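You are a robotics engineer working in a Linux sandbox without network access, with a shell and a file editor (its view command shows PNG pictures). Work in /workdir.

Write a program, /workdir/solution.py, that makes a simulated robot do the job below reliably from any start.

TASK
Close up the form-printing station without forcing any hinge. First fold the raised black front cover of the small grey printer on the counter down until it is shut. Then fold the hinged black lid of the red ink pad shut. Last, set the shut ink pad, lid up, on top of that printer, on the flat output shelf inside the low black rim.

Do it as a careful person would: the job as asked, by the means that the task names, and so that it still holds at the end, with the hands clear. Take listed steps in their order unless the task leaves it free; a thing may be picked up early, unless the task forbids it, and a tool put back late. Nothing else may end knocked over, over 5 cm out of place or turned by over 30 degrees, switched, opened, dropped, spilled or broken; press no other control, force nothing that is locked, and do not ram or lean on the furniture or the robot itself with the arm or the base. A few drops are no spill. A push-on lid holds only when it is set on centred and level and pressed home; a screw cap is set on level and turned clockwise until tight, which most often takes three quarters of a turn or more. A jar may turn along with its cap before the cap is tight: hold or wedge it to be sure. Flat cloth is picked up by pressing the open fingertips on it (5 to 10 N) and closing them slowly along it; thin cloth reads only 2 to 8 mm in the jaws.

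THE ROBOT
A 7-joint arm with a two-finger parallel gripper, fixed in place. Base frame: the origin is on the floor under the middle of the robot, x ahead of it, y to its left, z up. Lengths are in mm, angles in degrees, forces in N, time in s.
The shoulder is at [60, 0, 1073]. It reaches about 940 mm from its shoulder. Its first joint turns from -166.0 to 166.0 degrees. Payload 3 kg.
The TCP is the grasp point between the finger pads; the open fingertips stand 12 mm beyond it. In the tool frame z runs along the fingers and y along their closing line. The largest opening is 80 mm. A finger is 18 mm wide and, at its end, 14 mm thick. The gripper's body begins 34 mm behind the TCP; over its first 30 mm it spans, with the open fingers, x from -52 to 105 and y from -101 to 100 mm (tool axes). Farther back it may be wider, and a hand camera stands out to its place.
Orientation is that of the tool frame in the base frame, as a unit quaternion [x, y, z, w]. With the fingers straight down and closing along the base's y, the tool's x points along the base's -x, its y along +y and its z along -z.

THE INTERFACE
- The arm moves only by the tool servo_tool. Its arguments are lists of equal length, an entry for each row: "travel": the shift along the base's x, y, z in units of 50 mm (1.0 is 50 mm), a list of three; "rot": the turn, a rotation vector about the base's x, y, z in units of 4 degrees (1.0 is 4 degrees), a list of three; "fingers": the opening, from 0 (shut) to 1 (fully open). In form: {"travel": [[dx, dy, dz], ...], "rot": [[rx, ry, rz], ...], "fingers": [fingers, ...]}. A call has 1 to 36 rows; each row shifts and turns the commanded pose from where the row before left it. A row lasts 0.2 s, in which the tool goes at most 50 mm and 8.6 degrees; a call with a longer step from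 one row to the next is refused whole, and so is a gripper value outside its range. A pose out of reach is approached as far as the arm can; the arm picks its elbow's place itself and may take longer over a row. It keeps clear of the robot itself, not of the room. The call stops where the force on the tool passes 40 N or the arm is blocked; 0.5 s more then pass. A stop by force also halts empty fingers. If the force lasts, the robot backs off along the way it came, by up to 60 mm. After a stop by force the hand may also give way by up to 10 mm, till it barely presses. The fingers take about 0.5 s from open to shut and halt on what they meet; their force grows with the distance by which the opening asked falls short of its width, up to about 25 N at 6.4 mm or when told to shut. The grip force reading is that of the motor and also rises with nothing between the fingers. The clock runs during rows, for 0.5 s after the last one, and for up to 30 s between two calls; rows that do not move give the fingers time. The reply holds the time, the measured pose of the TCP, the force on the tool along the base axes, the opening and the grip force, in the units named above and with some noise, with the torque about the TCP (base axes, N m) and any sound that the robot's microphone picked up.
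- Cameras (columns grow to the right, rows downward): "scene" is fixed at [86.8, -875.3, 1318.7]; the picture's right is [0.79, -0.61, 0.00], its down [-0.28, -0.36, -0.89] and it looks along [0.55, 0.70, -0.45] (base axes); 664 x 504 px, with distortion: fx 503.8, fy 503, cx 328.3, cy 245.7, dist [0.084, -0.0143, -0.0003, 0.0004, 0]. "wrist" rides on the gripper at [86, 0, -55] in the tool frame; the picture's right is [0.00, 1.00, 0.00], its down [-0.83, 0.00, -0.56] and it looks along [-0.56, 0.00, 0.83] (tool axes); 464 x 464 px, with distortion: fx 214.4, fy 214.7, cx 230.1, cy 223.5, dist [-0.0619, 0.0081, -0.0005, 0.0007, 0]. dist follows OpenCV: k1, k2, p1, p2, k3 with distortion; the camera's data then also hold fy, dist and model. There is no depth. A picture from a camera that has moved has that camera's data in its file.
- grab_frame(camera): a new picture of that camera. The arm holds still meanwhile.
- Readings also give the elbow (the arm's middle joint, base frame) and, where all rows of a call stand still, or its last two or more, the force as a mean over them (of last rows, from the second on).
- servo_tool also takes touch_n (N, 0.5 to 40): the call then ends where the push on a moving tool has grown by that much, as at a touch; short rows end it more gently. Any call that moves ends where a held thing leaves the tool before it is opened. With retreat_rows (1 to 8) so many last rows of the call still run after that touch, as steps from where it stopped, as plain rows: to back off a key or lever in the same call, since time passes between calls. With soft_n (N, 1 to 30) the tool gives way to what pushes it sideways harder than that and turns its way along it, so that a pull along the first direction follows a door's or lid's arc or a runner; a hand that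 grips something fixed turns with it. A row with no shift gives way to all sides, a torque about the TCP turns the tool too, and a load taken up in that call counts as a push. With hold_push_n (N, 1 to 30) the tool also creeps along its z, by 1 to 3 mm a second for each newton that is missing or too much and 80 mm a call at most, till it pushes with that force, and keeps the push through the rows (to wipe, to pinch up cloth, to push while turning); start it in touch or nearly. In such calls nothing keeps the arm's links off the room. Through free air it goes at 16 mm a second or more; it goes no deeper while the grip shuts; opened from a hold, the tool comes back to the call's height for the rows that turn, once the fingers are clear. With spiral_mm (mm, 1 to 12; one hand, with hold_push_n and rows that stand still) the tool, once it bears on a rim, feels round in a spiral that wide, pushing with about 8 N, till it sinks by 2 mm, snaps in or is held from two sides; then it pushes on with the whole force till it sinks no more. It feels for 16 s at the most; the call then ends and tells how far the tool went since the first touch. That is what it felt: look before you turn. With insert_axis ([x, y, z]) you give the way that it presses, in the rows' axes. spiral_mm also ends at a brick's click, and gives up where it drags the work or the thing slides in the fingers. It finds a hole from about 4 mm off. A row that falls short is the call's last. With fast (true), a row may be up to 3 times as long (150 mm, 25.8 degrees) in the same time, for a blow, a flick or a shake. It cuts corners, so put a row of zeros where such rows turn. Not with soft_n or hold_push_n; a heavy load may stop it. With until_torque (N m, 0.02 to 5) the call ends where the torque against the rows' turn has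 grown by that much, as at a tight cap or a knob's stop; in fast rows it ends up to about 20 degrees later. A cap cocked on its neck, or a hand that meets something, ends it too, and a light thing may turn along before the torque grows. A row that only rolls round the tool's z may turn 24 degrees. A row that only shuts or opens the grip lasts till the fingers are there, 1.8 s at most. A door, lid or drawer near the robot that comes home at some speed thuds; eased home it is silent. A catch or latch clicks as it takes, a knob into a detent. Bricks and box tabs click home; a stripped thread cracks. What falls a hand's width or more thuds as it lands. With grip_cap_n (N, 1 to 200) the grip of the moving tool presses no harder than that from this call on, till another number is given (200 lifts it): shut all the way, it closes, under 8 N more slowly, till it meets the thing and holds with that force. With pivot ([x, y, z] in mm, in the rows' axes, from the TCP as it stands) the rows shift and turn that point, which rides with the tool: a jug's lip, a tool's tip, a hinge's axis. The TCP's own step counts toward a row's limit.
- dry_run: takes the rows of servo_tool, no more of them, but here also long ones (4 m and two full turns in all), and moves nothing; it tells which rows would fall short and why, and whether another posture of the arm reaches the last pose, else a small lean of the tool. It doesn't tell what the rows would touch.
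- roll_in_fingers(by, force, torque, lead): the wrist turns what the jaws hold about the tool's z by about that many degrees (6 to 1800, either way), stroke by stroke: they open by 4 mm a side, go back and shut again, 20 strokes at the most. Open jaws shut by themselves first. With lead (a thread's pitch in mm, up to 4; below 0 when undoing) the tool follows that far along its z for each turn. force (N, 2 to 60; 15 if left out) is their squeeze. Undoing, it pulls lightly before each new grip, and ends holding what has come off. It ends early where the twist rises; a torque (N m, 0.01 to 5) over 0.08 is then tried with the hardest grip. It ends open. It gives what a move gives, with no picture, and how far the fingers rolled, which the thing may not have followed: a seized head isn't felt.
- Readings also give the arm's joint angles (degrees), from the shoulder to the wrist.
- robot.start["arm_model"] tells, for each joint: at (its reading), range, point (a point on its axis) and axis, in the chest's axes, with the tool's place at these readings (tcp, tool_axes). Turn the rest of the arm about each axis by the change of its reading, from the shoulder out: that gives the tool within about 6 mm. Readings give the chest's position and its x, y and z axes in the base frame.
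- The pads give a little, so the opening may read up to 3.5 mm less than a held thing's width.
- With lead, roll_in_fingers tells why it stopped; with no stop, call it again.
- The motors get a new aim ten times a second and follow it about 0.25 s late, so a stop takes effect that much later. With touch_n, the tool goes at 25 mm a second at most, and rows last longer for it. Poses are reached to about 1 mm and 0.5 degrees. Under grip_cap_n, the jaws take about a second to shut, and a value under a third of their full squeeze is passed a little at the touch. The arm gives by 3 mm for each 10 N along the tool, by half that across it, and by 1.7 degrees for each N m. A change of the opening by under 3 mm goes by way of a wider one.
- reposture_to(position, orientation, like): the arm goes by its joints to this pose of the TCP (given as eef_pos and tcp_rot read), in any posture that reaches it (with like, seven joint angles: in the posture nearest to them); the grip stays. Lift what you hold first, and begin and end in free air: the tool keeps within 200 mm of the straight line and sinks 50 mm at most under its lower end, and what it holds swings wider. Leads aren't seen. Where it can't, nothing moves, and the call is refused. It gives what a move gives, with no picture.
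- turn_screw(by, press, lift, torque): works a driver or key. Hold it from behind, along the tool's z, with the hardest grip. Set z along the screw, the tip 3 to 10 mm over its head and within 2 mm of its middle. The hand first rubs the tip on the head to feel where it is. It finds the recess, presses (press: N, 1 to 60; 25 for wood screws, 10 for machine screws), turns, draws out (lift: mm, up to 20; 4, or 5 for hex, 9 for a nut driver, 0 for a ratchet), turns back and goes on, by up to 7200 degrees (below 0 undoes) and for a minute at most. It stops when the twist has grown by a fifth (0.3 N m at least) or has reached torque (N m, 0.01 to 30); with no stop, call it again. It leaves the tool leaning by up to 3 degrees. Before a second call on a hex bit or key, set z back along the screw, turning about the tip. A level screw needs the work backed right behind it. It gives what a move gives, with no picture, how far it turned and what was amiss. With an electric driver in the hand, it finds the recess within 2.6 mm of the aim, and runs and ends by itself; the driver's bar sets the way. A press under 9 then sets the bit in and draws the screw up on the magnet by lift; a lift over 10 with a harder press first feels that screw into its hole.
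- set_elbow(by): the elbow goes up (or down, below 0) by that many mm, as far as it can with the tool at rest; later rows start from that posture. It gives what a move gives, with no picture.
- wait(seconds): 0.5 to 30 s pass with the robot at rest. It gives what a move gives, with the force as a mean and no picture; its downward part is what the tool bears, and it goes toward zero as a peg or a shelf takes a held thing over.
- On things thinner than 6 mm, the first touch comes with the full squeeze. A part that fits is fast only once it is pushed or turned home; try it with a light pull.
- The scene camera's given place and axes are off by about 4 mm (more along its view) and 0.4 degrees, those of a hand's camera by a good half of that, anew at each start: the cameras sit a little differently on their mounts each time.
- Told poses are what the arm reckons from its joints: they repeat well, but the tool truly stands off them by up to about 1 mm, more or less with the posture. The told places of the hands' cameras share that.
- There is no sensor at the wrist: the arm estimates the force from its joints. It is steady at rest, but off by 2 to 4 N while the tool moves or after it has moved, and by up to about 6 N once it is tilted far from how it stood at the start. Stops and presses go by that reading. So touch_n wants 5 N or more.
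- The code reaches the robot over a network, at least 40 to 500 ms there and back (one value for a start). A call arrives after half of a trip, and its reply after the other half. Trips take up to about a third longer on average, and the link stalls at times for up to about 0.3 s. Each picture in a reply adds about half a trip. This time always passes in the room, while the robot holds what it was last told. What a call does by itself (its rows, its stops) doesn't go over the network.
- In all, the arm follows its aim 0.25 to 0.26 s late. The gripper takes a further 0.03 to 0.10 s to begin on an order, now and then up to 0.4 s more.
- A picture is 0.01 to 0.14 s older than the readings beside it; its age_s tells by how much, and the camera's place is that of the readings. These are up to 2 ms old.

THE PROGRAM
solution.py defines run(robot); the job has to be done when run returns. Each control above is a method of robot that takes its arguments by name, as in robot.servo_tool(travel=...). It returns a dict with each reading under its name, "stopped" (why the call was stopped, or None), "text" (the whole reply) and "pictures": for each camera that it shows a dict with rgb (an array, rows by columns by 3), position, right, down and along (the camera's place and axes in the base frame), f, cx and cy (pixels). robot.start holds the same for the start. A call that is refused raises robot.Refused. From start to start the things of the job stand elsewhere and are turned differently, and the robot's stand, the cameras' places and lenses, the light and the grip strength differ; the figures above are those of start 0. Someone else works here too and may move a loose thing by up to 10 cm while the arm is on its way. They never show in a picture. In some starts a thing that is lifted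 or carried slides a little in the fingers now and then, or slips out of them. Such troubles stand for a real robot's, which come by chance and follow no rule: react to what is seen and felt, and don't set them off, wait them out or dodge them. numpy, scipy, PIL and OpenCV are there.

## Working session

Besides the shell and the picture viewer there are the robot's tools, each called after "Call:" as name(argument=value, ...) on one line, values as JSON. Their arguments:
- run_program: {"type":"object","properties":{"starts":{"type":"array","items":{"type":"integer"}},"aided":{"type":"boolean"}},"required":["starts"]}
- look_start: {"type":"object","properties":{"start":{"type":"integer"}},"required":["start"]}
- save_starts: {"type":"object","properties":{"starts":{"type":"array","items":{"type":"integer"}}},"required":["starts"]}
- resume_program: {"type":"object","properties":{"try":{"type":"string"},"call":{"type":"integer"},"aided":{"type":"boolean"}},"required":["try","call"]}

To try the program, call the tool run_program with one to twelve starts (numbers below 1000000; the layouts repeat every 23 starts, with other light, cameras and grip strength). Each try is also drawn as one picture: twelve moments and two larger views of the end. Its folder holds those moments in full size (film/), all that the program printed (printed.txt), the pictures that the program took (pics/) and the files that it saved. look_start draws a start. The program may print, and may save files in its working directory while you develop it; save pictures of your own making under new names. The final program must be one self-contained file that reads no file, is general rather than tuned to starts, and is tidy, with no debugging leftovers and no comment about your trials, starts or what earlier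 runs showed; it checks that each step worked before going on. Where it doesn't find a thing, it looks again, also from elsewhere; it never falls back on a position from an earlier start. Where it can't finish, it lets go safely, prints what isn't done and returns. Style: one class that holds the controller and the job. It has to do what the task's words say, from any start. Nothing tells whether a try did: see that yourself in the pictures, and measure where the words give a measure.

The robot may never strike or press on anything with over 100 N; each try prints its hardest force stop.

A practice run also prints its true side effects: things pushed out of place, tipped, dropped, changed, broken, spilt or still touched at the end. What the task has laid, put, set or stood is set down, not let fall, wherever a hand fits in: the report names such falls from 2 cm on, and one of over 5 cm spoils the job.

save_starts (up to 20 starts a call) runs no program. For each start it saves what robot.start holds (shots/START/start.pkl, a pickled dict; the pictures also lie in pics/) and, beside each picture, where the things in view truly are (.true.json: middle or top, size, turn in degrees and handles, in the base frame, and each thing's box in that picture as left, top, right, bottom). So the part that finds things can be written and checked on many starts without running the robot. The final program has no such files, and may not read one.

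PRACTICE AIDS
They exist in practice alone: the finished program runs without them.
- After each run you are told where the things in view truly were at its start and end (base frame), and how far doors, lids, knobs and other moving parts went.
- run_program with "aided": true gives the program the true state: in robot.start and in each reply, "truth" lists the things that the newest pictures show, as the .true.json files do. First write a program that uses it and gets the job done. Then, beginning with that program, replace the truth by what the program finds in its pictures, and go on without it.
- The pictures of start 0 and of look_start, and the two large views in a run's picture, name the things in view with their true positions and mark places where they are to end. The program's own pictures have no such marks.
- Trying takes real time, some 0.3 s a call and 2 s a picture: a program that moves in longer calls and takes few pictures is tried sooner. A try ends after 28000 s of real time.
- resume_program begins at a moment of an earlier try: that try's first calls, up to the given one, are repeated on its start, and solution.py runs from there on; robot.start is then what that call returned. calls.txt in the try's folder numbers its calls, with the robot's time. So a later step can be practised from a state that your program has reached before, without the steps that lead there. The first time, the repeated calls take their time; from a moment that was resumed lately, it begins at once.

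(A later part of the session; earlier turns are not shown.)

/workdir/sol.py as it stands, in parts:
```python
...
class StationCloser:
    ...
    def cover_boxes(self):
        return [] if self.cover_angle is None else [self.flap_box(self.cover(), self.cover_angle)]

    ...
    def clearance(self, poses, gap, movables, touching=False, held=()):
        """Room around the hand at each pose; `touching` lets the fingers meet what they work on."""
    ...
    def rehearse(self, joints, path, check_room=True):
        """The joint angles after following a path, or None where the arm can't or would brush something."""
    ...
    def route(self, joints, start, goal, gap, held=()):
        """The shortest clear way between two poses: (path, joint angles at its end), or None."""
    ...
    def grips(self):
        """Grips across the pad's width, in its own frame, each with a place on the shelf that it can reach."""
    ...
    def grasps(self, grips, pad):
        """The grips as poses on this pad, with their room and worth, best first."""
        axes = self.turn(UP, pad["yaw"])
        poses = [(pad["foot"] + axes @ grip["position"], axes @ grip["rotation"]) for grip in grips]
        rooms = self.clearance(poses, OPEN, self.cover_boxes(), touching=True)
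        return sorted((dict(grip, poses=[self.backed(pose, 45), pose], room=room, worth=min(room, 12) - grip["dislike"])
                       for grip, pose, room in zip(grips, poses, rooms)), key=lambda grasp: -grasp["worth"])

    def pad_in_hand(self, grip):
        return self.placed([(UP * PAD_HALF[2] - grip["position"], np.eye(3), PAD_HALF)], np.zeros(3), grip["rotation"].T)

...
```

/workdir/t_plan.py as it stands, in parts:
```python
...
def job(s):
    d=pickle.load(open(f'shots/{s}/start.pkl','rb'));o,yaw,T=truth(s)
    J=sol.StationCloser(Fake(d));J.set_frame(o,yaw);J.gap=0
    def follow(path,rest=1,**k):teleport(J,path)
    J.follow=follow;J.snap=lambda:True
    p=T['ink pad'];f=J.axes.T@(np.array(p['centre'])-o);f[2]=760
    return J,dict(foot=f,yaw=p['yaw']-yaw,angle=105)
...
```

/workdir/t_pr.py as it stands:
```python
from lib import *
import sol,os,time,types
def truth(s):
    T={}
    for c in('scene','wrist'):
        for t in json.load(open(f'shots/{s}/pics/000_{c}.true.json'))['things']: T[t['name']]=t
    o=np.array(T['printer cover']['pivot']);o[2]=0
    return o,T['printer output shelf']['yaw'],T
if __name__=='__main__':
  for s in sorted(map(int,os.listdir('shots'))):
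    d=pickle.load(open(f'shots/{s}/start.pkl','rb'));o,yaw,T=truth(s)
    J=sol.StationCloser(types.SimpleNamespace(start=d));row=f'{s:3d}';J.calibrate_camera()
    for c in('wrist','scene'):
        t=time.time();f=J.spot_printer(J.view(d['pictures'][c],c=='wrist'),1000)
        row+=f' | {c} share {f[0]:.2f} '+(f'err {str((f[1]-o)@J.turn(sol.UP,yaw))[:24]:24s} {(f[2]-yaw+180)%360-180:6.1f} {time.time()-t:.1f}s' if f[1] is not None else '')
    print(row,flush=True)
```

Call:
run_program(starts=[0,2,12,15], aided=true)

```text
start 0: the program ran to its end; ended at 127 s after 47 calls; force stops 0; side effects: none; picture: runs/009_start0/film.png
truly, at the start (base frame, mm): printer cover middle [652.0, -411.0, 937.0], turned to 80.0 degrees (shut 0.0, open 135.0); ink pad lid middle [479.0, -521.0, 802.0], turned to 105.1 degrees (shut 0.0, open 178.0); ink pad middle [480.0, -469.0, 766.0], turned 179.0 degrees; printer output shelf top [785.0, -276.0, 931.0], turned -135.0 degrees; printer power switch middle [510.0, -319.0, 789.0], turned to -12.0 degrees (shut -12.0, open 12.0); paper guide middle [578.0, -376.0, 813.0], slid to 0.0 (shut 0.0, open 34.0)
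truly, at the end (base frame, mm): printer cover middle [672.0, -391.0, 871.0], turned to -0.0 degrees (shut 0.0, open 135.0); ink pad lid middle [779.0, -281.0, 945.0], turned to 0.0 degrees (shut 0.0, open 178.0); ink pad middle [779.0, -281.0, 937.0], turned 135.0 degrees; printer output shelf top [785.0, -276.0, 931.0], turned -135.0 degrees; form printer middle [724.0, -355.0, 857.0], turned -135.0 degrees; paper guide middle [578.0, -376.0, 813.0], slid to 0.0 (shut 0.0, open 34.0); printer power switch middle [510.0, -319.0, 789.0], turned to -12.0 degrees (shut -12.0, open 12.0); print key middle [926.0, -389.0, 932.0], slid to -0.0 (shut 0.0, open 2.0); form printer plug middle [1032.0, -374.0, 1060.0], turned -135.0 degrees; copy key middle [658.0, 219.0, 986.0], slid to -0.0 (shut 0.0, open 2.0); form printer cord middle [1011.0, -358.0, 859.0]
truly, parts that move: printer cover turns from 0 (shut) to 135 (open) degrees: 80 at the start, -0 to 80 on the way, -0 at the end; ink pad lid turns from 0 (shut) to 178 (open) degrees: 105.1 at the start, -0 to 105.1 on the way, 0 at the end; printer power switch turns from -12 (shut) to 12 (open) degrees: -12 at the start, -12 to -12 on the way, -12 at the end; paper guide slides from 0 (shut) to 34 (open) mm: 0 at the start, 0 to 0 on the way, 0 at the end; print key slides from 0 (shut) to 2 (open) mm: -0 at the start, -0 to -0 on the way, -0 at the end; copy key slides from 0 (shut) to 2 (open) mm: -0 at the start, -0 to -0 on the way, -0 at the end
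Done: the cover and the ink pad are shut, and the pad lies on the output shelf.

start 2: the program ran to its end; ended at 136 s after 44 calls; force stops 0; side effects: none; picture: runs/009_start2/film.png
truly, at the start (base frame, mm): printer cover middle [320.0, -802.0, 937.0], turned to 80.0 degrees (shut 0.0, open 135.0); ink pad lid middle [125.0, -733.0, 802.0], turned to 105.1 degrees (shut 0.0, open 178.0); ink pad middle [173.0, -713.0, 766.0], turned 113.0 degrees; printer output shelf top [510.0, -800.0, 931.0], turned -180.0 degrees; copy key middle [770.0, -360.0, 986.0], slid to -0.0 (shut 0.0, open 2.0)
truly, at the end (base frame, mm): printer cover middle [348.0, -802.0, 871.0], turned to -0.0 degrees (shut 0.0, open 135.0); ink pad lid middle [501.0, -752.0, 945.0], turned to 0.0 degrees (shut 0.0, open 178.0); ink pad middle [501.0, -752.0, 937.0], turned 90.0 degrees; printer output shelf top [510.0, -800.0, 931.0], turned 180.0 degrees; form printer middle [411.0, -813.0, 857.0], turned 180.0 degrees; paper guide middle [293.0, -724.0, 813.0], slid to 0.0 (shut 0.0, open 34.0); printer power switch middle [285.0, -636.0, 789.0], turned to -12.0 degrees (shut -12.0, open 12.0); print key middle [530.0, -980.0, 932.0], slid to -0.0 (shut 0.0, open 2.0); form printer plug middle [615.0, -1044.0, 1060.0], turned 180.0 degrees; copy key middle [770.0, -360.0, 986.0], slid to -0.0 (shut 0.0, open 2.0); form printer cord middle [612.0, -1019.0, 859.0]
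truly, parts that move: printer cover turns from 0 (shut) to 135 (open) degrees: 80 at the start, -0 to 80 on the way, -0 at the end; ink pad lid turns from 0 (shut) to 178 (open) degrees: 105.1 at the start, -0 to 105.1 on the way, 0 at the end; copy key slides from 0 (shut) to 2 (open) mm: -0 at the start, -0 to -0 on the way, -0 at the end; paper guide slides from 0 (shut) to 34 (open) mm: 0 at the start, 0 to 0 on the way, 0 at the end; printer power switch turns from -12 (shut) to 12 (open) degrees: -12 at the start, -12 to -12 on the way, -12 at the end; print key slides from 0 (shut) to 2 (open) mm: -0 at the start, -0 to -0 on the way, -0 at the end; copier lid turns from 0 (shut) to 80 (open) degrees: -0 at the start, -0 to -0 on the way, -0 at the end
Done: the cover and the ink pad are shut, and the pad lies on the output shelf.

start 12: the program ran to its end; ended at 138 s after 52 calls; force stops 0; side effects: none; picture: runs/009_start12/film.png
truly, at the start (base frame, mm): printer cover middle [752.0, 270.0, 937.0], turned to 80.0 degrees (shut 0.0, open 135.0); ink pad lid middle [708.0, 104.0, 802.0], turned to 105.1 degrees (shut 0.0, open 178.0); ink pad middle [656.0, 103.0, 766.0], turned -89.0 degrees; printer output shelf top [750.0, 460.0, 931.0], turned -90.0 degrees
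truly, at the end (base frame, mm): printer cover middle [752.0, 298.0, 871.0], turned to -0.0 degrees (shut 0.0, open 135.0); ink pad lid middle [749.0, 451.0, 945.0], turned to -0.0 degrees (shut 0.0, open 178.0); ink pad middle [749.0, 451.0, 937.0], turned 0.0 degrees; printer output shelf top [750.0, 460.0, 931.0], turned -90.0 degrees; form printer middle [763.0, 361.0, 857.0], turned -90.0 degrees; paper guide middle [674.0, 242.0, 813.0], slid to 0.0 (shut 0.0, open 34.0); printer power switch middle [586.0, 235.0, 789.0], turned to -12.0 degrees (shut -12.0, open 12.0); print key middle [930.0, 480.0, 932.0], slid to -0.0 (shut 0.0, open 2.0); form printer plug middle [994.0, 565.0, 1060.0], turned -90.0 degrees; copy key middle [310.0, 720.0, 986.0], slid to -0.0 (shut 0.0, open 2.0); form printer cord middle [969.0, 561.0, 859.0]
truly, parts that move: printer cover turns from 0 (shut) to 135 (open) degrees: 80 at the start, -0 to 80 on the way, -0 at the end; ink pad lid turns from 0 (shut) to 178 (open) degrees: 105.1 at the start, -0 to 105.1 on the way, -0 at the end; paper guide slides from 0 (shut) to 34 (open) mm: 0 at the start, 0 to 0 on the way, 0 at the end; printer power switch turns from -12 (shut) to 12 (open) degrees: -12 at the start, -12 to -12 on the way, -12 at the end; print key slides from 0 (shut) to 2 (open) mm: -0 at the start, -0 to -0 on the way, -0 at the end; copy key slides from 0 (shut) to 2 (open) mm: -0 at the start, -0 to -0 on the way, -0 at the end
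Done: the cover and the ink pad are shut, and the pad lies on the output shelf.

start 15: the program ran to its end; ended at 81 s after 20 calls; force stops 0; side effects: none; picture: runs/009_start15/film.png
truly, at the start (base frame, mm): printer cover middle [341.0, 722.0, 937.0], turned to 80.0 degrees (shut 0.0, open 135.0); ink pad lid middle [378.0, 531.0, 802.0], turned to 105.1 degrees (shut 0.0, open 178.0); ink pad middle [423.0, 556.0, 766.0], turned 119.0 degrees; printer output shelf top [205.0, 856.0, 931.0], turned -45.0 degrees; fish skin crisp middle [456.0, 428.0, 798.0], turned -108.0 degrees; fish skin crisp middle [469.0, 386.0, 793.0], turned -153.0 degrees; fish skin crisp middle [453.0, 351.0, 784.0], turned -99.0 degrees; fish skin crisp middle [467.0, 461.0, 797.0], turned -110.0 degrees; fish skin crisp middle [450.0, 406.0, 781.0], turned -96.0 degrees; fish skin crisp middle [453.0, 363.0, 781.0], turned -92.0 degrees; fish skin crisp middle [489.0, 440.0, 802.0], turned -127.0 degrees; fish skin crisp middle [468.0, 441.0, 790.0], turned -117.0 degrees; fish skin crisp middle [473.0, 415.0, 789.0], turned -127.0 degrees; fish skin crisp middle [490.0, 414.0, 797.0], turned -103.0 degrees; fish skin crisp middle [507.0, 421.0, 803.0], turned -108.0 degrees; top sheet of the pile middle [594.0, 646.0, 1030.0], its own corners [[420.0, 662.0, 1005.0], [599.0, 472.0, 1056.0], [768.0, 629.0, 1058.0], [588.0, 822.0, 1027.0]], 100% lying open
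truly, at the end (base frame, mm): printer cover middle [325.0, 738.0, 874.0], turned to 6.7 degrees (shut 0.0, open 135.0); ink pad lid middle [380.0, 531.0, 800.0], turned to 110.4 degrees (shut 0.0, open 178.0); ink pad middle [429.0, 556.0, 766.0], turned 118.0 degrees; printer output shelf top [205.0, 856.0, 931.0], turned -45.0 degrees; paper guide middle [305.0, 648.0, 813.0], slid to 0.0 (shut 0.0, open 34.0); printer power switch middle [248.0, 581.0, 789.0], turned to -12.0 degrees (shut -12.0, open 12.0); form printer middle [284.0, 795.0, 857.0], turned -45.0 degrees; fish skin crisp middle [467.0, 461.0, 797.0], turned -110.0 degrees; fish skin crisp middle [456.0, 428.0, 798.0], turned -108.0 degrees; fish skin crisp middle [490.0, 468.0, 792.0], turned -104.0 degrees; fish skin crisp middle [468.0, 441.0, 790.0], turned -117.0 degrees; fish skin crisp middle [485.0, 469.0, 779.0], turned -134.0 degrees; fish skin crisp middle [489.0, 440.0, 802.0], turned -127.0 degrees; fish skin crisp middle [514.0, 497.0, 775.0], turned -175.0 degrees; fish skin crisp middle [450.0, 406.0, 781.0], turned -96.0 degrees; fish skin crisp middle [473.0, 415.0, 789.0], turned -127.0 degrees
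truly, parts that move: printer cover turns from 0 (shut) to 135 (open) degrees: 80 at the start, 6.7 to 80 on the way, 6.7 at the end; ink pad lid turns from 0 (shut) to 178 (open) degrees: 105.1 at the start, 105.1 to 110.4 on the way, 110.4 at the end; copy key slides from 0 (shut) to 2 (open) mm: -0 at the start, -0 to -0 on the way, -0 at the end; paper guide slides from 0 (shut) to 34 (open) mm: 0 at the start, 0 to 0 on the way, 0 at the end; printer power switch turns from -12 (shut) to 12 (open) degrees: -12 at the start, -12 to -12 on the way, -12 at the end; print key slides from 0 (shut) to 2 (open) mm: -0 at the start, -0 to -0 on the way, -0 at the end
Stopped: the printer's cover wouldn't shut. Not done: shut the printer's cover; shut the ink pad; set the ink pad on the shelf.
```

```bash
cd /workdir && cut -c1-330 runs/009_start15/log.txt; cat runs/009_start15/calls.txt | cut -c1-200 | head -30
```

```text
spot_printer (0.2727272727272727, array([669.9, 739.5,   0. ]), 332.3541666666667)
spot_printer (0.19298245614035087, array([431.7, 252.9,   0. ]), 316.54583333333335)
  t15.9 n15  at [ -12.3  548.1 1253. ] err [ 0.2  0.3 -0.3] F [-0.3  1.4 -0.5] gap 80.0 q [ 78 -12  18 110   3  65   4] TRUE pad [423. 556. 766.] yaw 119 tilt 0 lid 105.1 cov 80.0  
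spot_printer (1.0, array([300.2, 758.2,   0. ]), 315.125)
frame [300.2 758.2   0. ] -44.87 mount [ 86.8  -1.4 -55.5] ('TRUE pivot', array([ -0. ,   1.1, 921. ]), -45.0)
  t24.5 n1  at [ -73.2 -369.4 1253.2] err [ 0.1 -0.1  0.2] F [-0.7 -1.1  0.1] gap 0.0 q [ 78 -12  18 110   3  65   4] TRUE pad [229.6 -56.6 766. ] yaw 164 tilt 0 lid 105.1 cov 80.0  
  t27.6 n11  at [ -20.4 -106.4 1141.2] err [-0.4 -0.2  0.2] F [-1.2 -0.4 -0.8] gap 0.0 q [74 24  6 77 -8 71 37] TRUE pad [229.6 -56.6 766. ] yaw 164 tilt 0 lid 105.1 cov 80.0  
spot_printer (1.0, array([-1.4,  0.6,  0. ]), -0.1333333333333337)
frame [299.6 759.6   0. ] -45.01 mount [ 86.8  -1.4 -55.5] ('TRUE pivot', array([  1.4,   0.6, 921. ]), -45.0)
plan {'room': 14, 'how': (-110, 270, array([0., 0.]), array([45.,  0.]), 14)} 1.2 s
  t33.5 n5  at [  33.7 -109.8 1035.5] err [-0.1  0.2 -0. ] F [-1.2  1.5  0.3] gap 0.0 q [68 26  7 88 -3 66 31] TRUE pad [231.2 -56.7 766. ] yaw 164 tilt 0 lid 105.1 cov 80.0  
  t35.4 n6 {'touch_n': 8} at [  33.6 -109.9 1005.9] err [-0.1  0.1  0.4] F [-0.6 -1.5 -0.3] gap 0.0 q [69 27  7 90 -4 63 32] TRUE pad [231.2 -56.7 766. ] yaw 164 tilt 0 lid 105.1 cov 80.0  
  t44.1 n38 {'touch_n': 9} at [  59.3 -109.7  870.7] err [3.6 0.3 5.5] F [-1.8 -1.6 -1. ] gap 0.0 q [ 42  37  28 107  44  33 -19] TRUE pad [231.2 -56.7 766. ] yaw 163 tilt 0 lid 105.7 cov 8.0  STOP stopped in row 18: the force on the tool changed by as much as was asked; the commanded po
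  t45.8 n5  at [  98.5 -109.7  901. ] err [ 0.6 -0.1 -0.2] F [-1.1 -2.1 -1. ] gap 0.0 q [ 38  31  28 110  44  38 -20] TRUE pad [231.2 -56.7 766. ] yaw 164 tilt 0 lid 105.7 cov 8.0  
fold False shut pose [  51.3 -110.   862.8]
plan {'room': 14, 'how': (-110, 270, array([0., 0.]), array([45.,  0.]), 14)} 0.8 s
  t50.8 n16  at [  33.6 -110.5 1035.1] err [-0.2 -0.5 -0.4] F [ 0.4 -1.1 -0.3] gap 0.0 q [59 27 19 88 -9 67 35] TRUE pad [231.2 -56.7 766. ] yaw 164 tilt 0 lid 105.7 cov 8.0  
  t52.7 n6 {'touch_n': 8} at [  34.3 -109.6 1006.2] err [0.6 0.4 0.7] F [-1.9  0.2 -0.2] gap 0.0 q [ 59  28  19  90 -10  63  35] TRUE pad [231.2 -56.7 766. ] yaw 164 tilt 0 lid 105.7 cov 8.0  
  t61.4 n38 {'touch_n': 9} at [  57.7 -109.8  870.3] err [2.  0.2 5.1] F [-1.6 -1.8 -1.4] gap 0.0 q [ 30  42  41 109  29  28 -10] TRUE pad [232.6 -56.7 766. ] yaw 163 tilt 0 lid 106.4 cov 6.7  STOP stopped in row 18: the force on the tool changed by as much as was asked; the commanded po
  t63.2 n5  at [  96.4 -110.   900.5] err [ 0.1 -0.3 -0.3] F [-1.8 -1.5 -1. ] gap 0.0 q [ 24  37  43 112  30  33 -11] TRUE pad [232.6 -56.7 766. ] yaw 163 tilt 0 lid 106.4 cov 6.7  
fold False shut pose [  51.3 -110.   862.8]
plan {'room': 14, 'how': (-110, 270, array([0., 0.]), array([45.,  0.]), 14)} 0.7 s
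  t68.0 n16  at [  34.2 -109.6 1035.7] err [0.4 0.4 0.2] F [-2.   0.8  1. ] gap 0.0 q [ 49  29  31  88 -16  67  39] TRUE pad [232.6 -56.7 766. ] yaw 163 tilt 0 lid 106.4 cov 6.7  
  t70.2 n7 {'touch_n': 8} at [  33.4 -110.4 1006.1] err [-0.3 -0.4  0.6] F [-1.6 -0.5  0.1] gap 0.0 q [ 49  30  31  90 -17  64  39] TRUE pad [232.6 -56.7 766. ] yaw 163 tilt 0 lid 106.4 cov 6.7  
  t78.9 n38 {'touch_n': 9} at [  58.5 -110.5  869.6] err [ 2.8 -0.5  4.4] F [-1.2 -1.9 -0.4] gap 0.0 q [ 20  49  51 110  12  25   1] TRUE pad [234.7 -53.2 766. ] yaw 163 tilt 0 lid 110.0 cov 6.7  STOP stopped in row 18: the force on the tool changed by as much as was asked; the commanded po
  t80.6 n5  at [  98.5 -110.   900.3] err [1.1 0.5 0.5] F [-2.6 -1.8 -0.6] gap 0.0 q [ 12  45  55 113  14  29  -2] TRUE pad [235.4 -52.4 766. ] yaw 163 tilt 0 lid 110.4 cov 6.7  
fold False shut pose [  51.3 -110.   862.8]
1 15.9 s servo_tool
2 15.9 s grab_frame
3 24.5 s servo_tool
4 27.6 s servo_tool
5 27.7 s grab_frame
6 33.5 s servo_tool
7 35.4 s servo_tool
8 40.0 s servo_tool
9 44.1 s servo_tool
10 45.8 s servo_tool
11 50.8 s servo_tool
12 52.7 s servo_tool
13 57.3 s servo_tool
14 61.4 s servo_tool
15 63.2 s servo_tool
16 68.0 s servo_tool
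17 70.2 s servo_tool
18 74.7 s servo_tool
19 78.9 s servo_tool
20 80.6 s servo_tool
```

View /workdir/runs/009_start15/film.png

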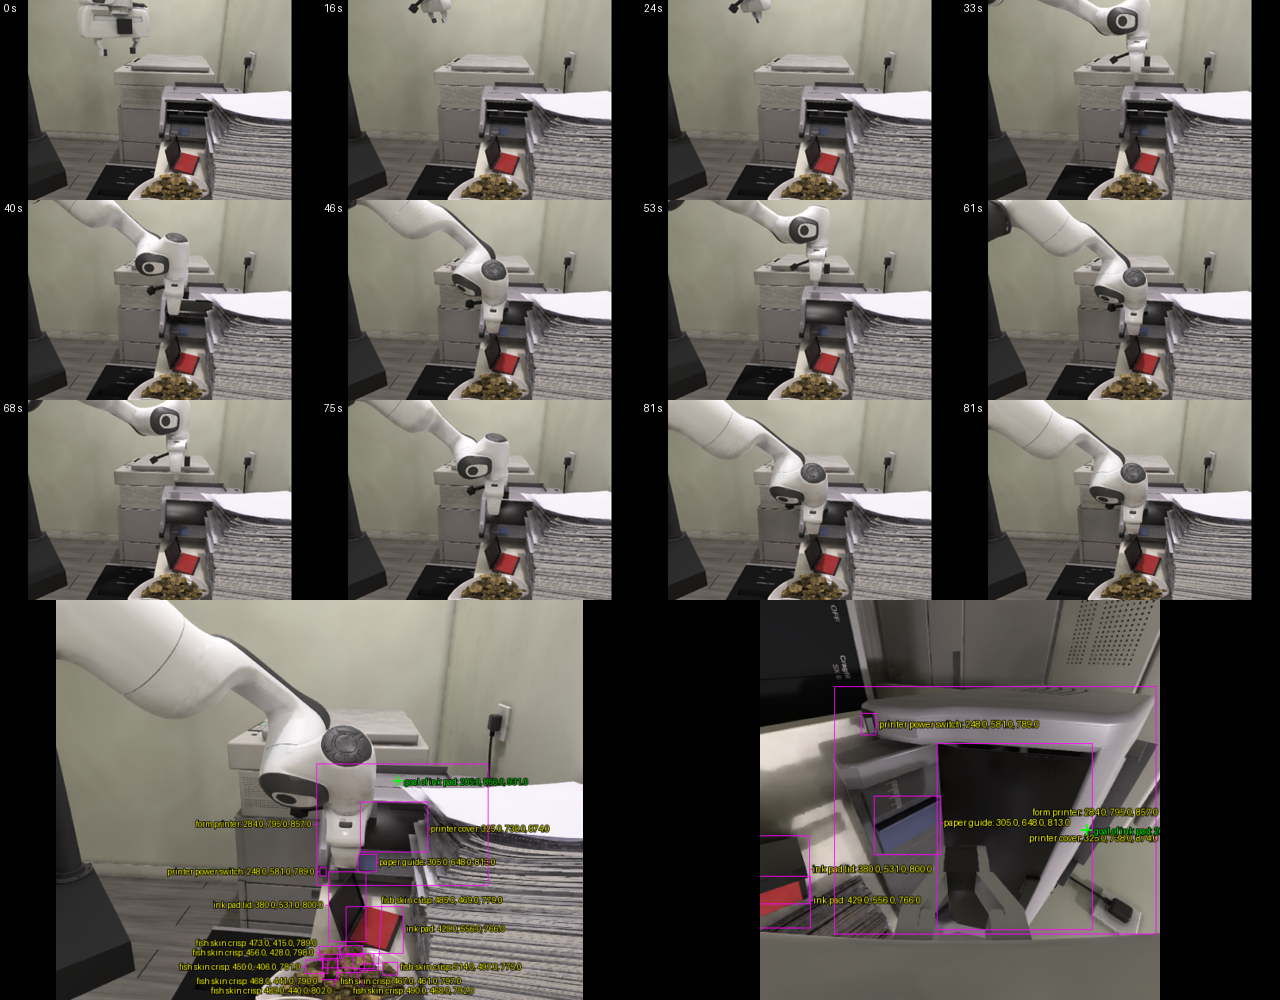

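```bash
cd /workdir && cat > lg.sh <<'E'
#!/bin/bash
# compact log
sed -e 's/ q \[[^]]*\]//' -e 's/TRUE pad/P/' -e 's/stopped in row/row/' -e 's/the force on the tool changed by as much.*/touch/' -e "s/array//g" -e 's/\([0-9]\.[0-9][0-9]\)[0-9]*/\1/g' -e 's/  */ /g' -e 's/\[ /[/g' -e "s/'//g" -e 's/ err \[[^]]*\]//' runs/$1/log.txt | cut -c1-${2:-200}
E
chmod +x lg.sh; ./lg.sh 009_start12 | tail -n +8
```

```text
plan {room: 14, how: (-110, 270, ([0., 0.]), ([45., 0.]), 14)} 1.0 s
 t24.1 n5 at [33.8 -109.6 1035.6] F [-0.9 1.2 2.8] gap 0.0 P [220.8 -93.6 766. ] yaw 1 tilt 0 lid 105.1 cov 80.0 
 t26.3 n7 {touch_n: 8} at [33.7 -110.4 1005. ] F [-3.2 1.3 -0.2] gap 0.0 P [220.8 -93.6 766. ] yaw 1 tilt 0 lid 105.1 cov 80.0 
 t35.2 n38 {touch_n: 9} at [55.9 -110.5 866.4] F [-1.2 0.8 0.6] gap 0.0 P [220.8 -93.6 766. ] yaw 1 tilt 0 lid 105.1 cov 4.3 
 t37.7 n19 {touch_n: 5} at [51.6 -109.8 862.8] F [-0.5 -0.3 3. ] gap 0.0 P [220.8 -93.6 766. ] yaw 1 tilt 0 lid 105.1 cov -0.0 HEARD thud STOP row 9: touch
 t39.5 n5 at [91.9 -110.2 891.6] F [-1.4 -1.2 1.7] gap 0.0 P [220.8 -93.6 766. ] yaw 1 tilt 0 lid 105.1 cov -0.0 
fold True shut pose [51.3 -110. 862.8]
 t44.0 n18 at [278.5 -160.7 917.1] F [-3. 0.8 2.7] gap 0.0 P [220.8 -93.6 766. ] yaw 1 tilt 0 lid 105.1 cov -0.0 
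spot_pad {foot: ([220.6, -92.6, 760. ]), yaw: 0.83, angle: 104.0, share: 1.0} P [220.8 -93.6 766. ] yaw 1 tilt 0 lid 105.1 cov -0.0
plan {room: 6.20, how: (-30, 270, ([-0., -35.]), ([12., 0.]), 8)} 1.9 s
 t53.2 n23 at [190.6 -18.5 868.4] F [-1.5 -0.2 2.9] gap 0.0 P [220.8 -93.6 766. ] yaw 1 tilt 0 lid 105.1 cov -0.0 
stayed True {foot: ([221.8, -93.6, 760. ]), yaw: 0.86, angle: 104.0, share: 1.0} P [220.8 -93.6 766. ] yaw 1 tilt 0 lid 105.1 cov -0.0
 t55.6 n7 {touch_n: 8} at [189.1 -16.4 837.5] F [0.7 0.9 2.9] gap 0.0 P [220.8 -93.6 766. ] yaw 1 tilt 0 lid 105.1 cov -0.0 
stayed True {foot: ([222.1, -93.2, 760. ]), yaw: 1.31, angle: 104.0, share: 0.76} P [220.8 -93.6 766. ] yaw 1 tilt 0 lid 105.1 cov -0.0
 t62.3 n29 {touch_n: 9} at [192.1 -109.2 795.4] F [-1.2 1.9 1.4] gap 0.0 P [225.9 -112.6 766. ] yaw 7 tilt 0 lid 6.8 cov -0.0 
 t64.8 n17 {touch_n: 5} at [192.5 -108.6 790.4] F [-1.2 0.8 2.8] gap 0.0 P [225.9 -112.6 766. ] yaw 7 tilt 0 lid -0.0 cov -0.0 STOP row 10: touch
 t66.6 n5 at [197. -109. 839.8] F [-0.3 1.4 2.4] gap 0.0 P [225.9 -112.6 766. ] yaw 7 tilt 0 lid -0.0 cov -0.0 
fold True shut pose [192.9 -108.7 790.5]
 t71.2 n18 at [278.9 -162. 916.4] F [-0.5 1.9 2.6] gap 0.0 P [225.9 -112.6 766. ] yaw 7 tilt 0 lid -0.0 cov -0.0 
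spot_pad {foot: ([225.2, -112. , 760. ]), yaw: 7.50, angle: 0, share: 1.0} P [225.9 -112.6 766. ] yaw 7 tilt 0 lid -0.0 cov -0.0
grasp (([0. , 0. , 15.7]), ([0.3, 0. , -0.9]), ([0.9, 0. , 0.3]), ([-127., 0., 931.]), 15.9) best room 17.0 0.4 s
 t74.1 n1 at [278.9 -162. 916.4] F [-1.3 1.1 2.6] gap 80.2 P [225.9 -112.6 766. ] yaw 7 tilt 0 lid -0.0 cov -0.0 
 t82.7 n35 at [208.4 -113.9 816.8] F [-3.1 0.9 2.3] gap 80.2 P [225.9 -112.6 766. ] yaw 7 tilt 0 lid -0.0 cov -0.0 
stayed True {foot: ([226.9, -111.6, 760. ]), yaw: 7.23, angle: 0, share: 1.0} P [225.9 -112.6 766. ] yaw 7 tilt 0 lid -0.0 cov -0.0
 t84.1 n2 at [217.8 -112.1 800.2] F [-1.2 -0.1 2.2] gap 80.2 P [225.9 -112.6 766. ] yaw 7 tilt 0 lid -0.0 cov -0.0 
 t86.7 n9 {touch_n: 7} at [227.5 -111.2 776.1] F [-2.6 0.9 0.7] gap 80.2 P [225.9 -112.6 766. ] yaw 7 tilt 0 lid -0.0 cov -0.0 
 t88.2 n1 at [227.5 -111.3 776.1] F [-2.2 1. 0.1] gap 71.8 P [225.9 -111.6 766. ] yaw 7 tilt 0 lid -0.0 cov -0.0 
 t90.0 n5 at [227.1 -111.6 816.1] F [-2.9 2. 0.7] gap 71.8 P [225.9 -112.6 806. ] yaw 7 tilt 0 lid 0.0 cov -0.0 
 t91.6 n2 at [227.1 -111.7 815.8] F [-2.5 0.5 0.2] gap 71.8 P [225.9 -112.6 805. ] yaw 7 tilt 1 lid 0.0 cov -0.0 
 t93.8 n7 {touch_n: 7} at [227.2 -111.8 783.3] F [-2. 0.6 0.6] gap 71.8 P [225.9 -111.6 773. ] yaw 7 tilt 1 lid 0.0 cov -0.0 
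 t96.5 n14 {touch_n: 5} at [227. -111.5 776.3] F [-0.4 1.4 2.3] gap 71.8 P [224.9 -111.6 766. ] yaw 7 tilt 0 lid -0.0 cov -0.0 STOP row 11: touch
 t98.1 n1 at [227. -111.5 776.3] F [-2. 2.7 1.7] gap 80.2 P [224.9 -111.6 766. ] yaw 7 tilt 0 lid -0.0 cov -0.0 
 t99.5 n3 at [227.2 -111.6 796.2] F [-2.1 0.4 1.1] gap 80.2 P [224.9 -111.6 766. ] yaw 7 tilt 0 lid -0.0 cov -0.0 
 t100.8 n3 at [215.8 -113.3 829.3] F [-0.7 1.1 1.9] gap 80.2 P [224.9 -111.6 766. ] yaw 7 tilt 0 lid -0.0 cov -0.0 
 t102.8 n5 at [165.2 -160.7 916.2] F [-1. 0.4 2.5] gap 80.2 P [224.9 -111.6 766. ] yaw 7 tilt 0 lid -0.0 cov -0.0 
spot_pad {foot: ([226.4, -110.9, 760. ]), yaw: 7.43, angle: 0, share: 0.90} P [224.9 -111.6 766. ] yaw 7 tilt 0 lid -0.0 cov -0.0
grasp (([0. , 0. , 15.7]), ([0.3, 0. , -0.9]), ([0.9, 0. , 0.3]), ([-127., 0., 931.]), 14.7) best room 16.6 0.4 s
 t105.7 n5 at [211.3 -113.6 817.9] F [-1.8 1.2 0.9] gap 80.2 P [224.9 -111.6 766. ] yaw 7 tilt 0 lid -0.0 cov -0.0 
stayed True {foot: ([226.4, -111.4, 760. ]), yaw: 7.22, angle: 0, share: 0.95} P [224.9 -111.6 766. ] yaw 7 tilt 0 lid -0.0 cov -0.0
 t107.0 n2 at [217.3 -112.6 800.2] F [-1.1 2.1 -0.4] gap 80.2 P [224.9 -111.6 766. ] yaw 7 tilt 0 lid -0.0 cov -0.0 
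 t109.6 n9 {touch_n: 7} at [226.3 -111.5 775.5] F [-2.2 0.3 0.9] gap 80.2 P [224.9 -111.6 766. ] yaw 7 tilt 0 lid -0.0 cov -0.0 
 t111.2 n1 at [226.3 -111.6 775.5] F [-2.3 -0.3 0.7] gap 71.8 P [224.9 -111.6 766. ] yaw 7 tilt 0 lid -0.0 cov -0.0 
 t112.9 n5 at [226.2 -111.7 815.2] F [-2. 0.6 0.1] gap 71.8 P [224.9 -111.6 806. ] yaw 7 tilt 0 lid 0.0 cov -0.0 
 t125.8 n55 at [-126.6 -0.1 985.5] F [0.6 -0.9 0.3] gap 71.8 P [-127.2 -1.8 976. ] yaw 89 tilt 0 lid 0.1 cov -0.0 
 t128.0 n7 {touch_n: 7} at [-127. -0.6 954.7] F [-0.9 2.2 0.4] gap 71.8 P [-127.2 -1.8 945. ] yaw 90 tilt 0 lid 0.1 cov -0.0 
 t131.2 n15 {touch_n: 5} at [-126.8 0. 946.6] F [-0.6 -1.1 3.9] gap 71.8 P [-127.2 -0.8 937. ] yaw 90 tilt 0 lid 0.1 cov -0.0 STOP row 13: touch
 t132.7 n1 at [-126.8 0. 946.6] F [-1.5 -0.6 2.9] gap 80.2 P [-127.2 -0.8 937. ] yaw 90 tilt 0 lid -0.0 cov -0.0 
 t134.1 n3 at [-126.9 0. 966.7] F [-1.6 0.7 0. ] gap 80.2 P [-127.2 -0.8 937. ] yaw 90 tilt 0 lid -0.0 cov -0.0 
 t135.5 n3 at [-127.1 -12.1 999.5] F [-1.4 0.9 2.2] gap 80.2 P [-127.2 -0.8 937. ] yaw 90 tilt 0 lid -0.0 cov -0.0 
 t137.9 n7 at [-95.1 -138.2 1079.1] F [-2. 0.9 3.3] gap 80.2 P [-127.2 -0.8 937. ] yaw 90 tilt 0 lid -0.0 cov -0.0 
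spot_pad {foot: ([-127.6, 0.8, 931. ]), yaw: 90.09, angle: 0, share: 1.0} P [-127.2 -0.8 937. ] yaw 90 tilt 0 lid -0.0 cov -0.0
```

View /workdir/runs/009_start12/film.png

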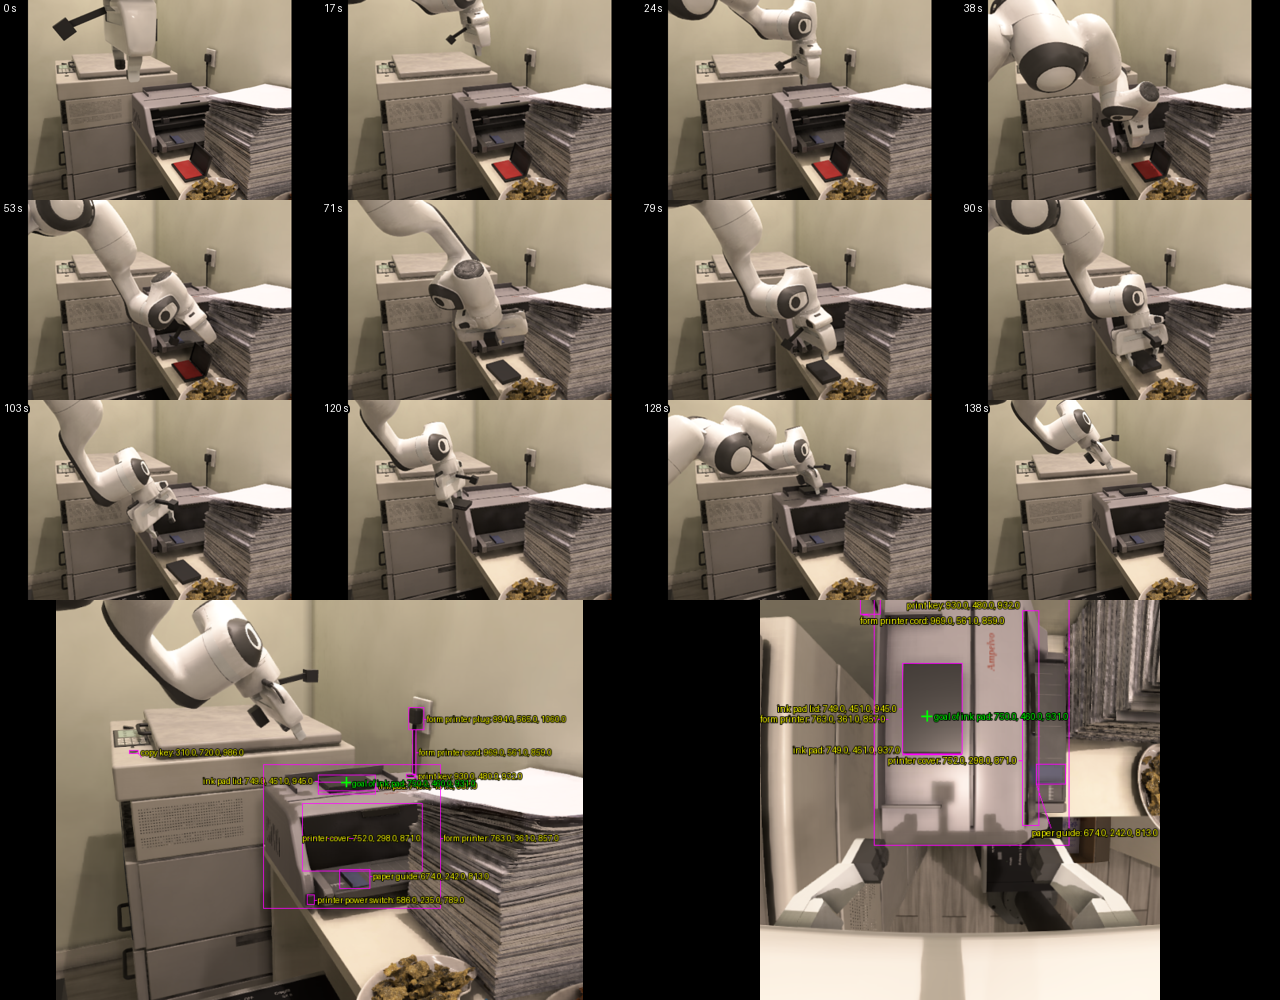

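```bash
cd /workdir && export OMP_NUM_THREADS=1 OPENBLAS_NUM_THREADS=1 && grep -E "t90.0|t112.9" runs/009_start12/log.txt | cut -c1-150; ./lg.sh 009_start0 170| tail -n +15 | grep -vE "^ t.* n[1-5] at" ; echo; ./lg.sh 009_start2 170 | tail -n +15 | grep -vE "^ t.* n[1-5] at"
```

```text
  t90.0 n5  at [ 227.1 -111.6  816.1] err [-0.4 -0.3  0. ] F [-2.9  2.   0.7] gap 71.8 q [  6  31   7 115 -36  42 -56] TRUE pad [ 225.9 -112.6  806. ]
  t112.9 n5  at [ 226.2 -111.7  815.2] err [-0.1 -0.1 -0.3] F [-2.   0.6  0.1] gap 71.8 q [  6  31   7 115 -37  42 -55] TRUE pad [ 224.9 -111.6  806. 
spot_pad {foot: ([218.1, -78.8, 760. ]), yaw: 313.98, angle: 103.5, share: 1.0} P [217.1 -79.1 766. ] yaw -46 tilt 0 lid 105.1 cov -0.0
plan {room: 7.73, how: (0, 255, ([-0., -35.]), ([8.5, -8.5]), 8)} 1.6 s
 t48.5 n25 at [279.6 -23.7 865.5] F [-0.2 -1.9 -0.4] gap 0.0 P [217.1 -79.1 766. ] yaw -46 tilt 0 lid 105.1 cov -0.0 
stayed True {foot: ([217.9, -79.6, 760. ]), yaw: 313.62, angle: 103.5, share: 0.82} P [217.1 -79.1 766. ] yaw -46 tilt 0 lid 105.1 cov -0.0
 t51.0 n6 {touch_n: 8} at [280.5 -23.9 837.2] F [-0.6 -0.4 0.8] gap 0.0 P [217.1 -79.1 766. ] yaw -46 tilt 0 lid 105.1 cov -0.0 
stayed True {foot: ([217.9, -79.5, 760. ]), yaw: 313.54, angle: 103.5, share: 0.90} P [217.1 -79.1 766. ] yaw -46 tilt 0 lid 105.1 cov -0.0
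 t58.3 n31 {touch_n: 9} at [204.7 -95.2 795.6] F [-1.1 0.3 0.4] gap 0.0 P [213.5 -82.7 766. ] yaw -45 tilt 0 lid 4.9 cov -0.0 
 t61.4 n17 {touch_n: 5} at [204. -95.2 790.3] F [0.5 0.2 1.7] gap 0.0 P [213.5 -82.7 766. ] yaw -45 tilt 0 lid -0.0 cov -0.0 HEARD thud STOP row 12: touch
fold True shut pose [204.3 -95. 791.1]
 t67.5 n16 at [278.8 -160.5 915.9] F [0.5 -0.8 0.9] gap 0.0 P [213.5 -82.7 766. ] yaw -45 tilt 0 lid -0.0 cov -0.0 
spot_pad {foot: ([213.3, -83.3, 760. ]), yaw: 134.48, angle: 0, share: 1.0} P [213.5 -82.7 766. ] yaw -45 tilt 0 lid -0.0 cov -0.0
grasp (([0. , 0. , 15.7]), ([0.3, 0. , -0.9]), ([0.9, 0. , 0.3]), ([-127., 0., 931.]), 11.4) best room 12.1 0.4 s
 t72.7 n6 at [224.6 -94.7 818. ] F [0.9 -0.5 0.6] gap 80.0 P [213.5 -82.7 766. ] yaw -45 tilt 0 lid -0.0 cov -0.0 
stayed True {foot: ([213.2, -82.6, 760. ]), yaw: 134.58, angle: 0, share: 1.0} P [213.5 -82.7 766. ] yaw -45 tilt 0 lid -0.0 cov -0.0
 t76.8 n9 {touch_n: 7} at [213.7 -82.7 775.4] F [1.1 -0.8 1.8] gap 80.0 P [213.5 -82.7 766. ] yaw -45 tilt 0 lid -0.0 cov -0.0 
 t83.2 n6 at [254.7 -184.4 909.7] F [0.4 0.7 0.2] gap 0.0 P [215. -81.3 766. ] yaw -46 tilt 0 lid -0.0 cov -0.0 
spot_pad {foot: ([215.1, -81.8, 760. ]), yaw: 134.32, angle: 0, share: 1.0} P [215. -81.3 766. ] yaw -46 tilt 0 lid -0.0 cov -0.0
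grasp (([0. , 0. , 15.7]), ([0.3, 0. , -0.9]), ([0.9, 0. , 0.3]), ([-127., 0., 931.]), 10.1) best room 11.0 0.3 s
 t88.2 n6 at [226.4 -93. 818.6] F [-0.1 -1.2 0.1] gap 79.6 P [215. -81.3 766. ] yaw -46 tilt 0 lid -0.0 cov -0.0 
stayed True {foot: ([214.7, -80.7, 760. ]), yaw: 134.40, angle: 0, share: 1.0} P [215. -81.3 766. ] yaw -46 tilt 0 lid -0.0 cov -0.0
 t92.5 n9 {touch_n: 7} at [214.7 -79.9 775.5] F [0.9 -1.8 0.4] gap 79.6 P [215. -81.3 766. ] yaw -46 tilt 0 lid -0.0 cov -0.0 
 t114.0 n77 at [-126.7 -2.8 987. ] F [0.2 -1.5 -1.4] gap 71.8 P [-126.5 -3.9 977. ] yaw -90 tilt 1 lid 0.0 cov -0.0 
 t116.4 n7 {touch_n: 7} at [-126.8 0.2 954.8] F [0.4 1.1 -1.1] gap 71.8 P [-127.2 -0.3 945. ] yaw -90 tilt 1 lid 0.0 cov -0.0 
 t119.7 n15 {touch_n: 5} at [-127. 0.2 946.7] F [-0.2 0.1 2.4] gap 71.8 P [-127.2 -0.3 937. ] yaw -90 tilt 0 lid 0.0 cov -0.0 STOP row 14: touch
 t126.7 n7 at [-94.2 -137.5 1078.7] F [-0.3 0.3 -0.1] gap 80.0 P [-127.2 -0.3 937. ] yaw -90 tilt 0 lid 0.0 cov -0.0 
spot_pad {foot: ([-126.3, -0.9, 931. ]), yaw: 89.96, angle: 0, share: 1.0} P [-127.2 -0.3 937. ] yaw -90 tilt 0 lid 0.0 cov -0.0

 t48.8 n22 at [166.1 -162.1 915.2] F [0.1 1. 1.7] gap 0.0 P [201.2 -84.9 766. ] yaw -67 tilt 0 lid 105.1 cov -0.0 
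spot_pad {foot: ([200.7, -82.8, 760. ]), yaw: 292.81, angle: 104.5, share: 1.0} P [201.2 -84.9 766. ] yaw -67 tilt 0 lid 105.1 cov -0.0
plan {room: 14, how: (0, 285, ([-0., -24.]), ([12., 0.]), 14)} 2.1 s
 t59.0 n21 at [286.7 -49.9 867.6] F [-0.3 1.5 0.3] gap 0.0 P [201.2 -84.9 766. ] yaw -67 tilt 0 lid 105.1 cov -0.0 
stayed True {foot: ([200.6, -83.8, 760. ]), yaw: 292.29, angle: 104.5, share: 1.0} P [201.2 -84.9 766. ] yaw -67 tilt 0 lid 105.1 cov -0.0
 t61.9 n6 {touch_n: 8} at [285.5 -51.4 838.4] F [-1.2 0.7 0.7] gap 0.0 P [201.2 -84.9 766. ] yaw -67 tilt 0 lid 105.1 cov -0.0 
stayed True {foot: ([200.4, -84. , 760. ]), yaw: 292.39, angle: 104.5, share: 0.76} P [201.2 -84.9 766. ] yaw -67 tilt 0 lid 105.1 cov -0.0
 t70.4 n33 {touch_n: 9} at [184.1 -90.4 795.6] F [0.1 3.4 -0.4] gap 0.0 P [196.2 -86.9 766. ] yaw -68 tilt 0 lid 7.1 cov -0.0 
 t74.0 n17 {touch_n: 5} at [183.8 -89.9 790.3] F [-0.1 1.8 1.6] gap 0.0 P [196.2 -85.9 766. ] yaw -68 tilt 0 lid -0.0 cov -0.0 STOP row 14: touch
fold True shut pose [183.5 -90.9 790.9]
 t81.8 n22 at [166. -160.7 915.8] F [-0.6 2.6 0.1] gap 0.0 P [196.2 -85.9 766. ] yaw -68 tilt 0 lid -0.0 cov -0.0 
spot_pad {foot: ([196.7, -85.2, 760. ]), yaw: 112.46, angle: 0, share: 1.0} P [196.2 -85.9 766. ] yaw -68 tilt 0 lid -0.0 cov -0.0
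grasp None best room -2.9 0.0 s
plan {worth: 12.11} 0.0 s
 t85.5 n6 at [194. -76.5 818.2] F [1.3 1.9 1. ] gap 0.0 P [196.2 -85.9 766. ] yaw -68 tilt 0 lid -0.0 cov -0.0 
stayed True {foot: ([195.9, -85.6, 760. ]), yaw: 112.52, angle: 0, share: 0.87} P [196.2 -85.9 766. ] yaw -68 tilt 0 lid -0.0 cov -0.0
 t88.2 n5 {touch_n: 8} at [192.8 -75.5 796.8] F [-1.7 0.8 -0.4] gap 0.0 P [196.2 -85.9 766. ] yaw -68 tilt 0 lid -0.0 cov -0.0 
 t91.2 n13 {touch_n: 5} at [192.2 -75.7 792.7] F [-0.5 0.7 2.8] gap 0.0 P [196.2 -85.9 766. ] yaw -68 tilt 0 lid -0.0 cov -0.0 STOP row 11: touch
 t93.5 n6 {hold_push_n: 7} at [197.5 -97.4 791. ] F [-0.3 4.8 10.2] gap 0.0 P [201.3 -106.9 766. ] yaw -68 tilt 0 lid -0.0 cov -0.0 
spot_pad {foot: ([201.7, -106.9, 760. ]), yaw: 112.14, angle: 0, share: 1.0} P [202.3 -107.9 766. ] yaw -68 tilt 0 lid -0.0 cov -0.0
grasp (([-20., 0., 16.]), ([0.4, 0. , -0.9]), ([0.9, 0. , 0.4]), ([-127., -48., 931.]), 6.0) best room 6.0 0.1 s
 t104.5 n13 at [216.9 -142.8 816.9] F [-0.4 1.7 0.5] gap 79.9 P [202.3 -107.9 766. ] yaw -68 tilt 0 lid -0.0 cov -0.0 
stayed True {foot: ([201.1, -107.5, 760. ]), yaw: 112.35, angle: 0, share: 0.9} P [202.3 -107.9 766. ] yaw -68 tilt 0 lid -0.0 cov -0.0
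 t109.5 n9 {touch_n: 7} at [208.9 -126.2 776.6] F [-0.2 2.4 0.8] gap 79.9 P [202.3 -107.9 766. ] yaw -68 tilt 0 lid -0.0 cov -0.0 
 t121.0 n30 at [-127.8 -68.4 987.6] F [-1. 1.4 -1.5] gap 71.7 P [-126.9 -48.1 977. ] yaw -90 tilt 1 lid 0.0 cov -0.0 
 t124.1 n7 {touch_n: 7} at [-127.4 -67.8 955.1] F [-0.9 0.1 0.6] gap 71.7 P [-126.9 -48.1 944. ] yaw -90 tilt 1 lid 0.0 cov -0.0 
 t127.5 n15 {touch_n: 5} at [-127.1 -67.5 947.6] F [0.2 1.6 1. ] gap 71.7 P [-126.9 -47.1 937. ] yaw -90 tilt 0 lid 0.0 cov -0.0 STOP row 13: touch
spot_pad {foot: ([-129.1, -46.5, 931. ]), yaw: 89.74, angle: 0, share: 0.95} P [-126.9 -47.1 937. ] yaw -90 tilt 0 lid 0.0 cov -0.0
```

```bash
cd /workdir && grep -A6 "^  t76.8" runs/009_start0/log.txt | cut -c1-330; grep -c . runs/009_start0/log.txt
```

```text
  t76.8 n9 {'touch_n': 7} at [213.7 -82.7 775.4] err [ 0.5 -0.1 -0.3] F [ 1.1 -0.8  1.8] gap 80.0 q [-50  38   3 114  43  19  92] TRUE pad [213.5 -82.7 766. ] yaw -45 tilt 0 lid -0.0 cov -0.0  
  t78.5 n1  at [213.1 -82.5 775.5] err [-0.6  0.1  0.1] F [-0.2 -0.6  2. ] gap 71.8 q [-50  38   3 114  44  19  92] TRUE pad [212.8 -82.  766. ] yaw -45 tilt 0 lid -0.0 cov -0.0  
  t81.0 n5  at [213.1 -82.9 815.4] err [-0.  -0.4 -0.1] F [-0.1 -0.4  1. ] gap 0.0 q [-48  33   0 116  42  22  95] TRUE pad [215.  -81.3 766. ] yaw -46 tilt 0 lid -0.0 cov -0.0  STOP stopped in row 6: the held thing left the tool; the commanded pose is now the measured one
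  t83.2 n6  at [ 254.7 -184.4  909.7] err [ 0.2 -0.3 -0.3] F [0.4 0.7 0.2] gap 0.0 q [-60   9  12 139  80   9  68] TRUE pad [215.  -81.3 766. ] yaw -46 tilt 0 lid -0.0 cov -0.0  
spot_pad {'foot': array([215.1, -81.8, 760. ]), 'yaw': 134.32000000000002, 'angle': 0, 'share': 1.0} TRUE pad [215.  -81.3 766. ] yaw -46 tilt 0 lid -0.0 cov -0.0
grasp (array([ 0. ,  0. , 15.7]), array([ 0.3,  0. , -0.9]), array([0.9, 0. , 0.3]), array([-127.,    0.,  931.]), 10.1) best room 11.0 0.3 s
  t86.0 n1  at [ 254.7 -184.4  909.7] err [0. 0. 0.] F [0.2 0.8 0.1] gap 79.6 q [-60   9  12 139  80   9  68] TRUE pad [215.  -81.3 766. ] yaw -46 tilt 0 lid -0.0 cov -0.0  
52
```

```bash
cd /workdir && export OMP_NUM_THREADS=1 OPENBLAS_NUM_THREADS=1 && cat > t13.py <<'E'
from t_plan import *
J,pad=job(12);J.cover_angle=0
pad=dict(foot=np.array([226.9,-111.6,760]),yaw=7.23,angle=0)
G=J.grips();g=[x for x in J.grasps(G,pad)][0]
q=np.array([6,31,7,115,-36,42,-56.]);p=(g['poses'][1][0]+sol.LIFT,g['poses'][1][1]);q=J.rehearse(q,[p,p],False);print(q)
above=(g['release'][0]+sol.LIFT,g['release'][1]);held=J.pad_in_hand(g)
print(J.clearance([p,above],80,J.cover_boxes(),held=held), J.robot.start['arm_model']['range'])
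reh=J.rehearse
def r2(j,path,c=True):
    r=reh(j,path,c);print('reh',len(path),c,r, reh(j,path,False));return r
J.rehearse=r2
print(J.route(q,p,above,80,held) is not None)
E
python t13.py | head -30
```

```text
[  2.9  30.9   9.1 116.2 -32.4  38.7 -60. ]
[10.5 20.8] [[-164.0, 164.0], [-99.0, 99.0], [-164.0, 164.0], [6.0, 174.0], [-164.0, 164.0], [-33.0, 179.0], [-209.0, 119.0]]
reh 21 False [  20.2   56.7   29.3   51.6  -36.1   66.1 -132.9] [  20.2   56.7   29.3   51.6  -36.1   66.1 -132.9]
False
```

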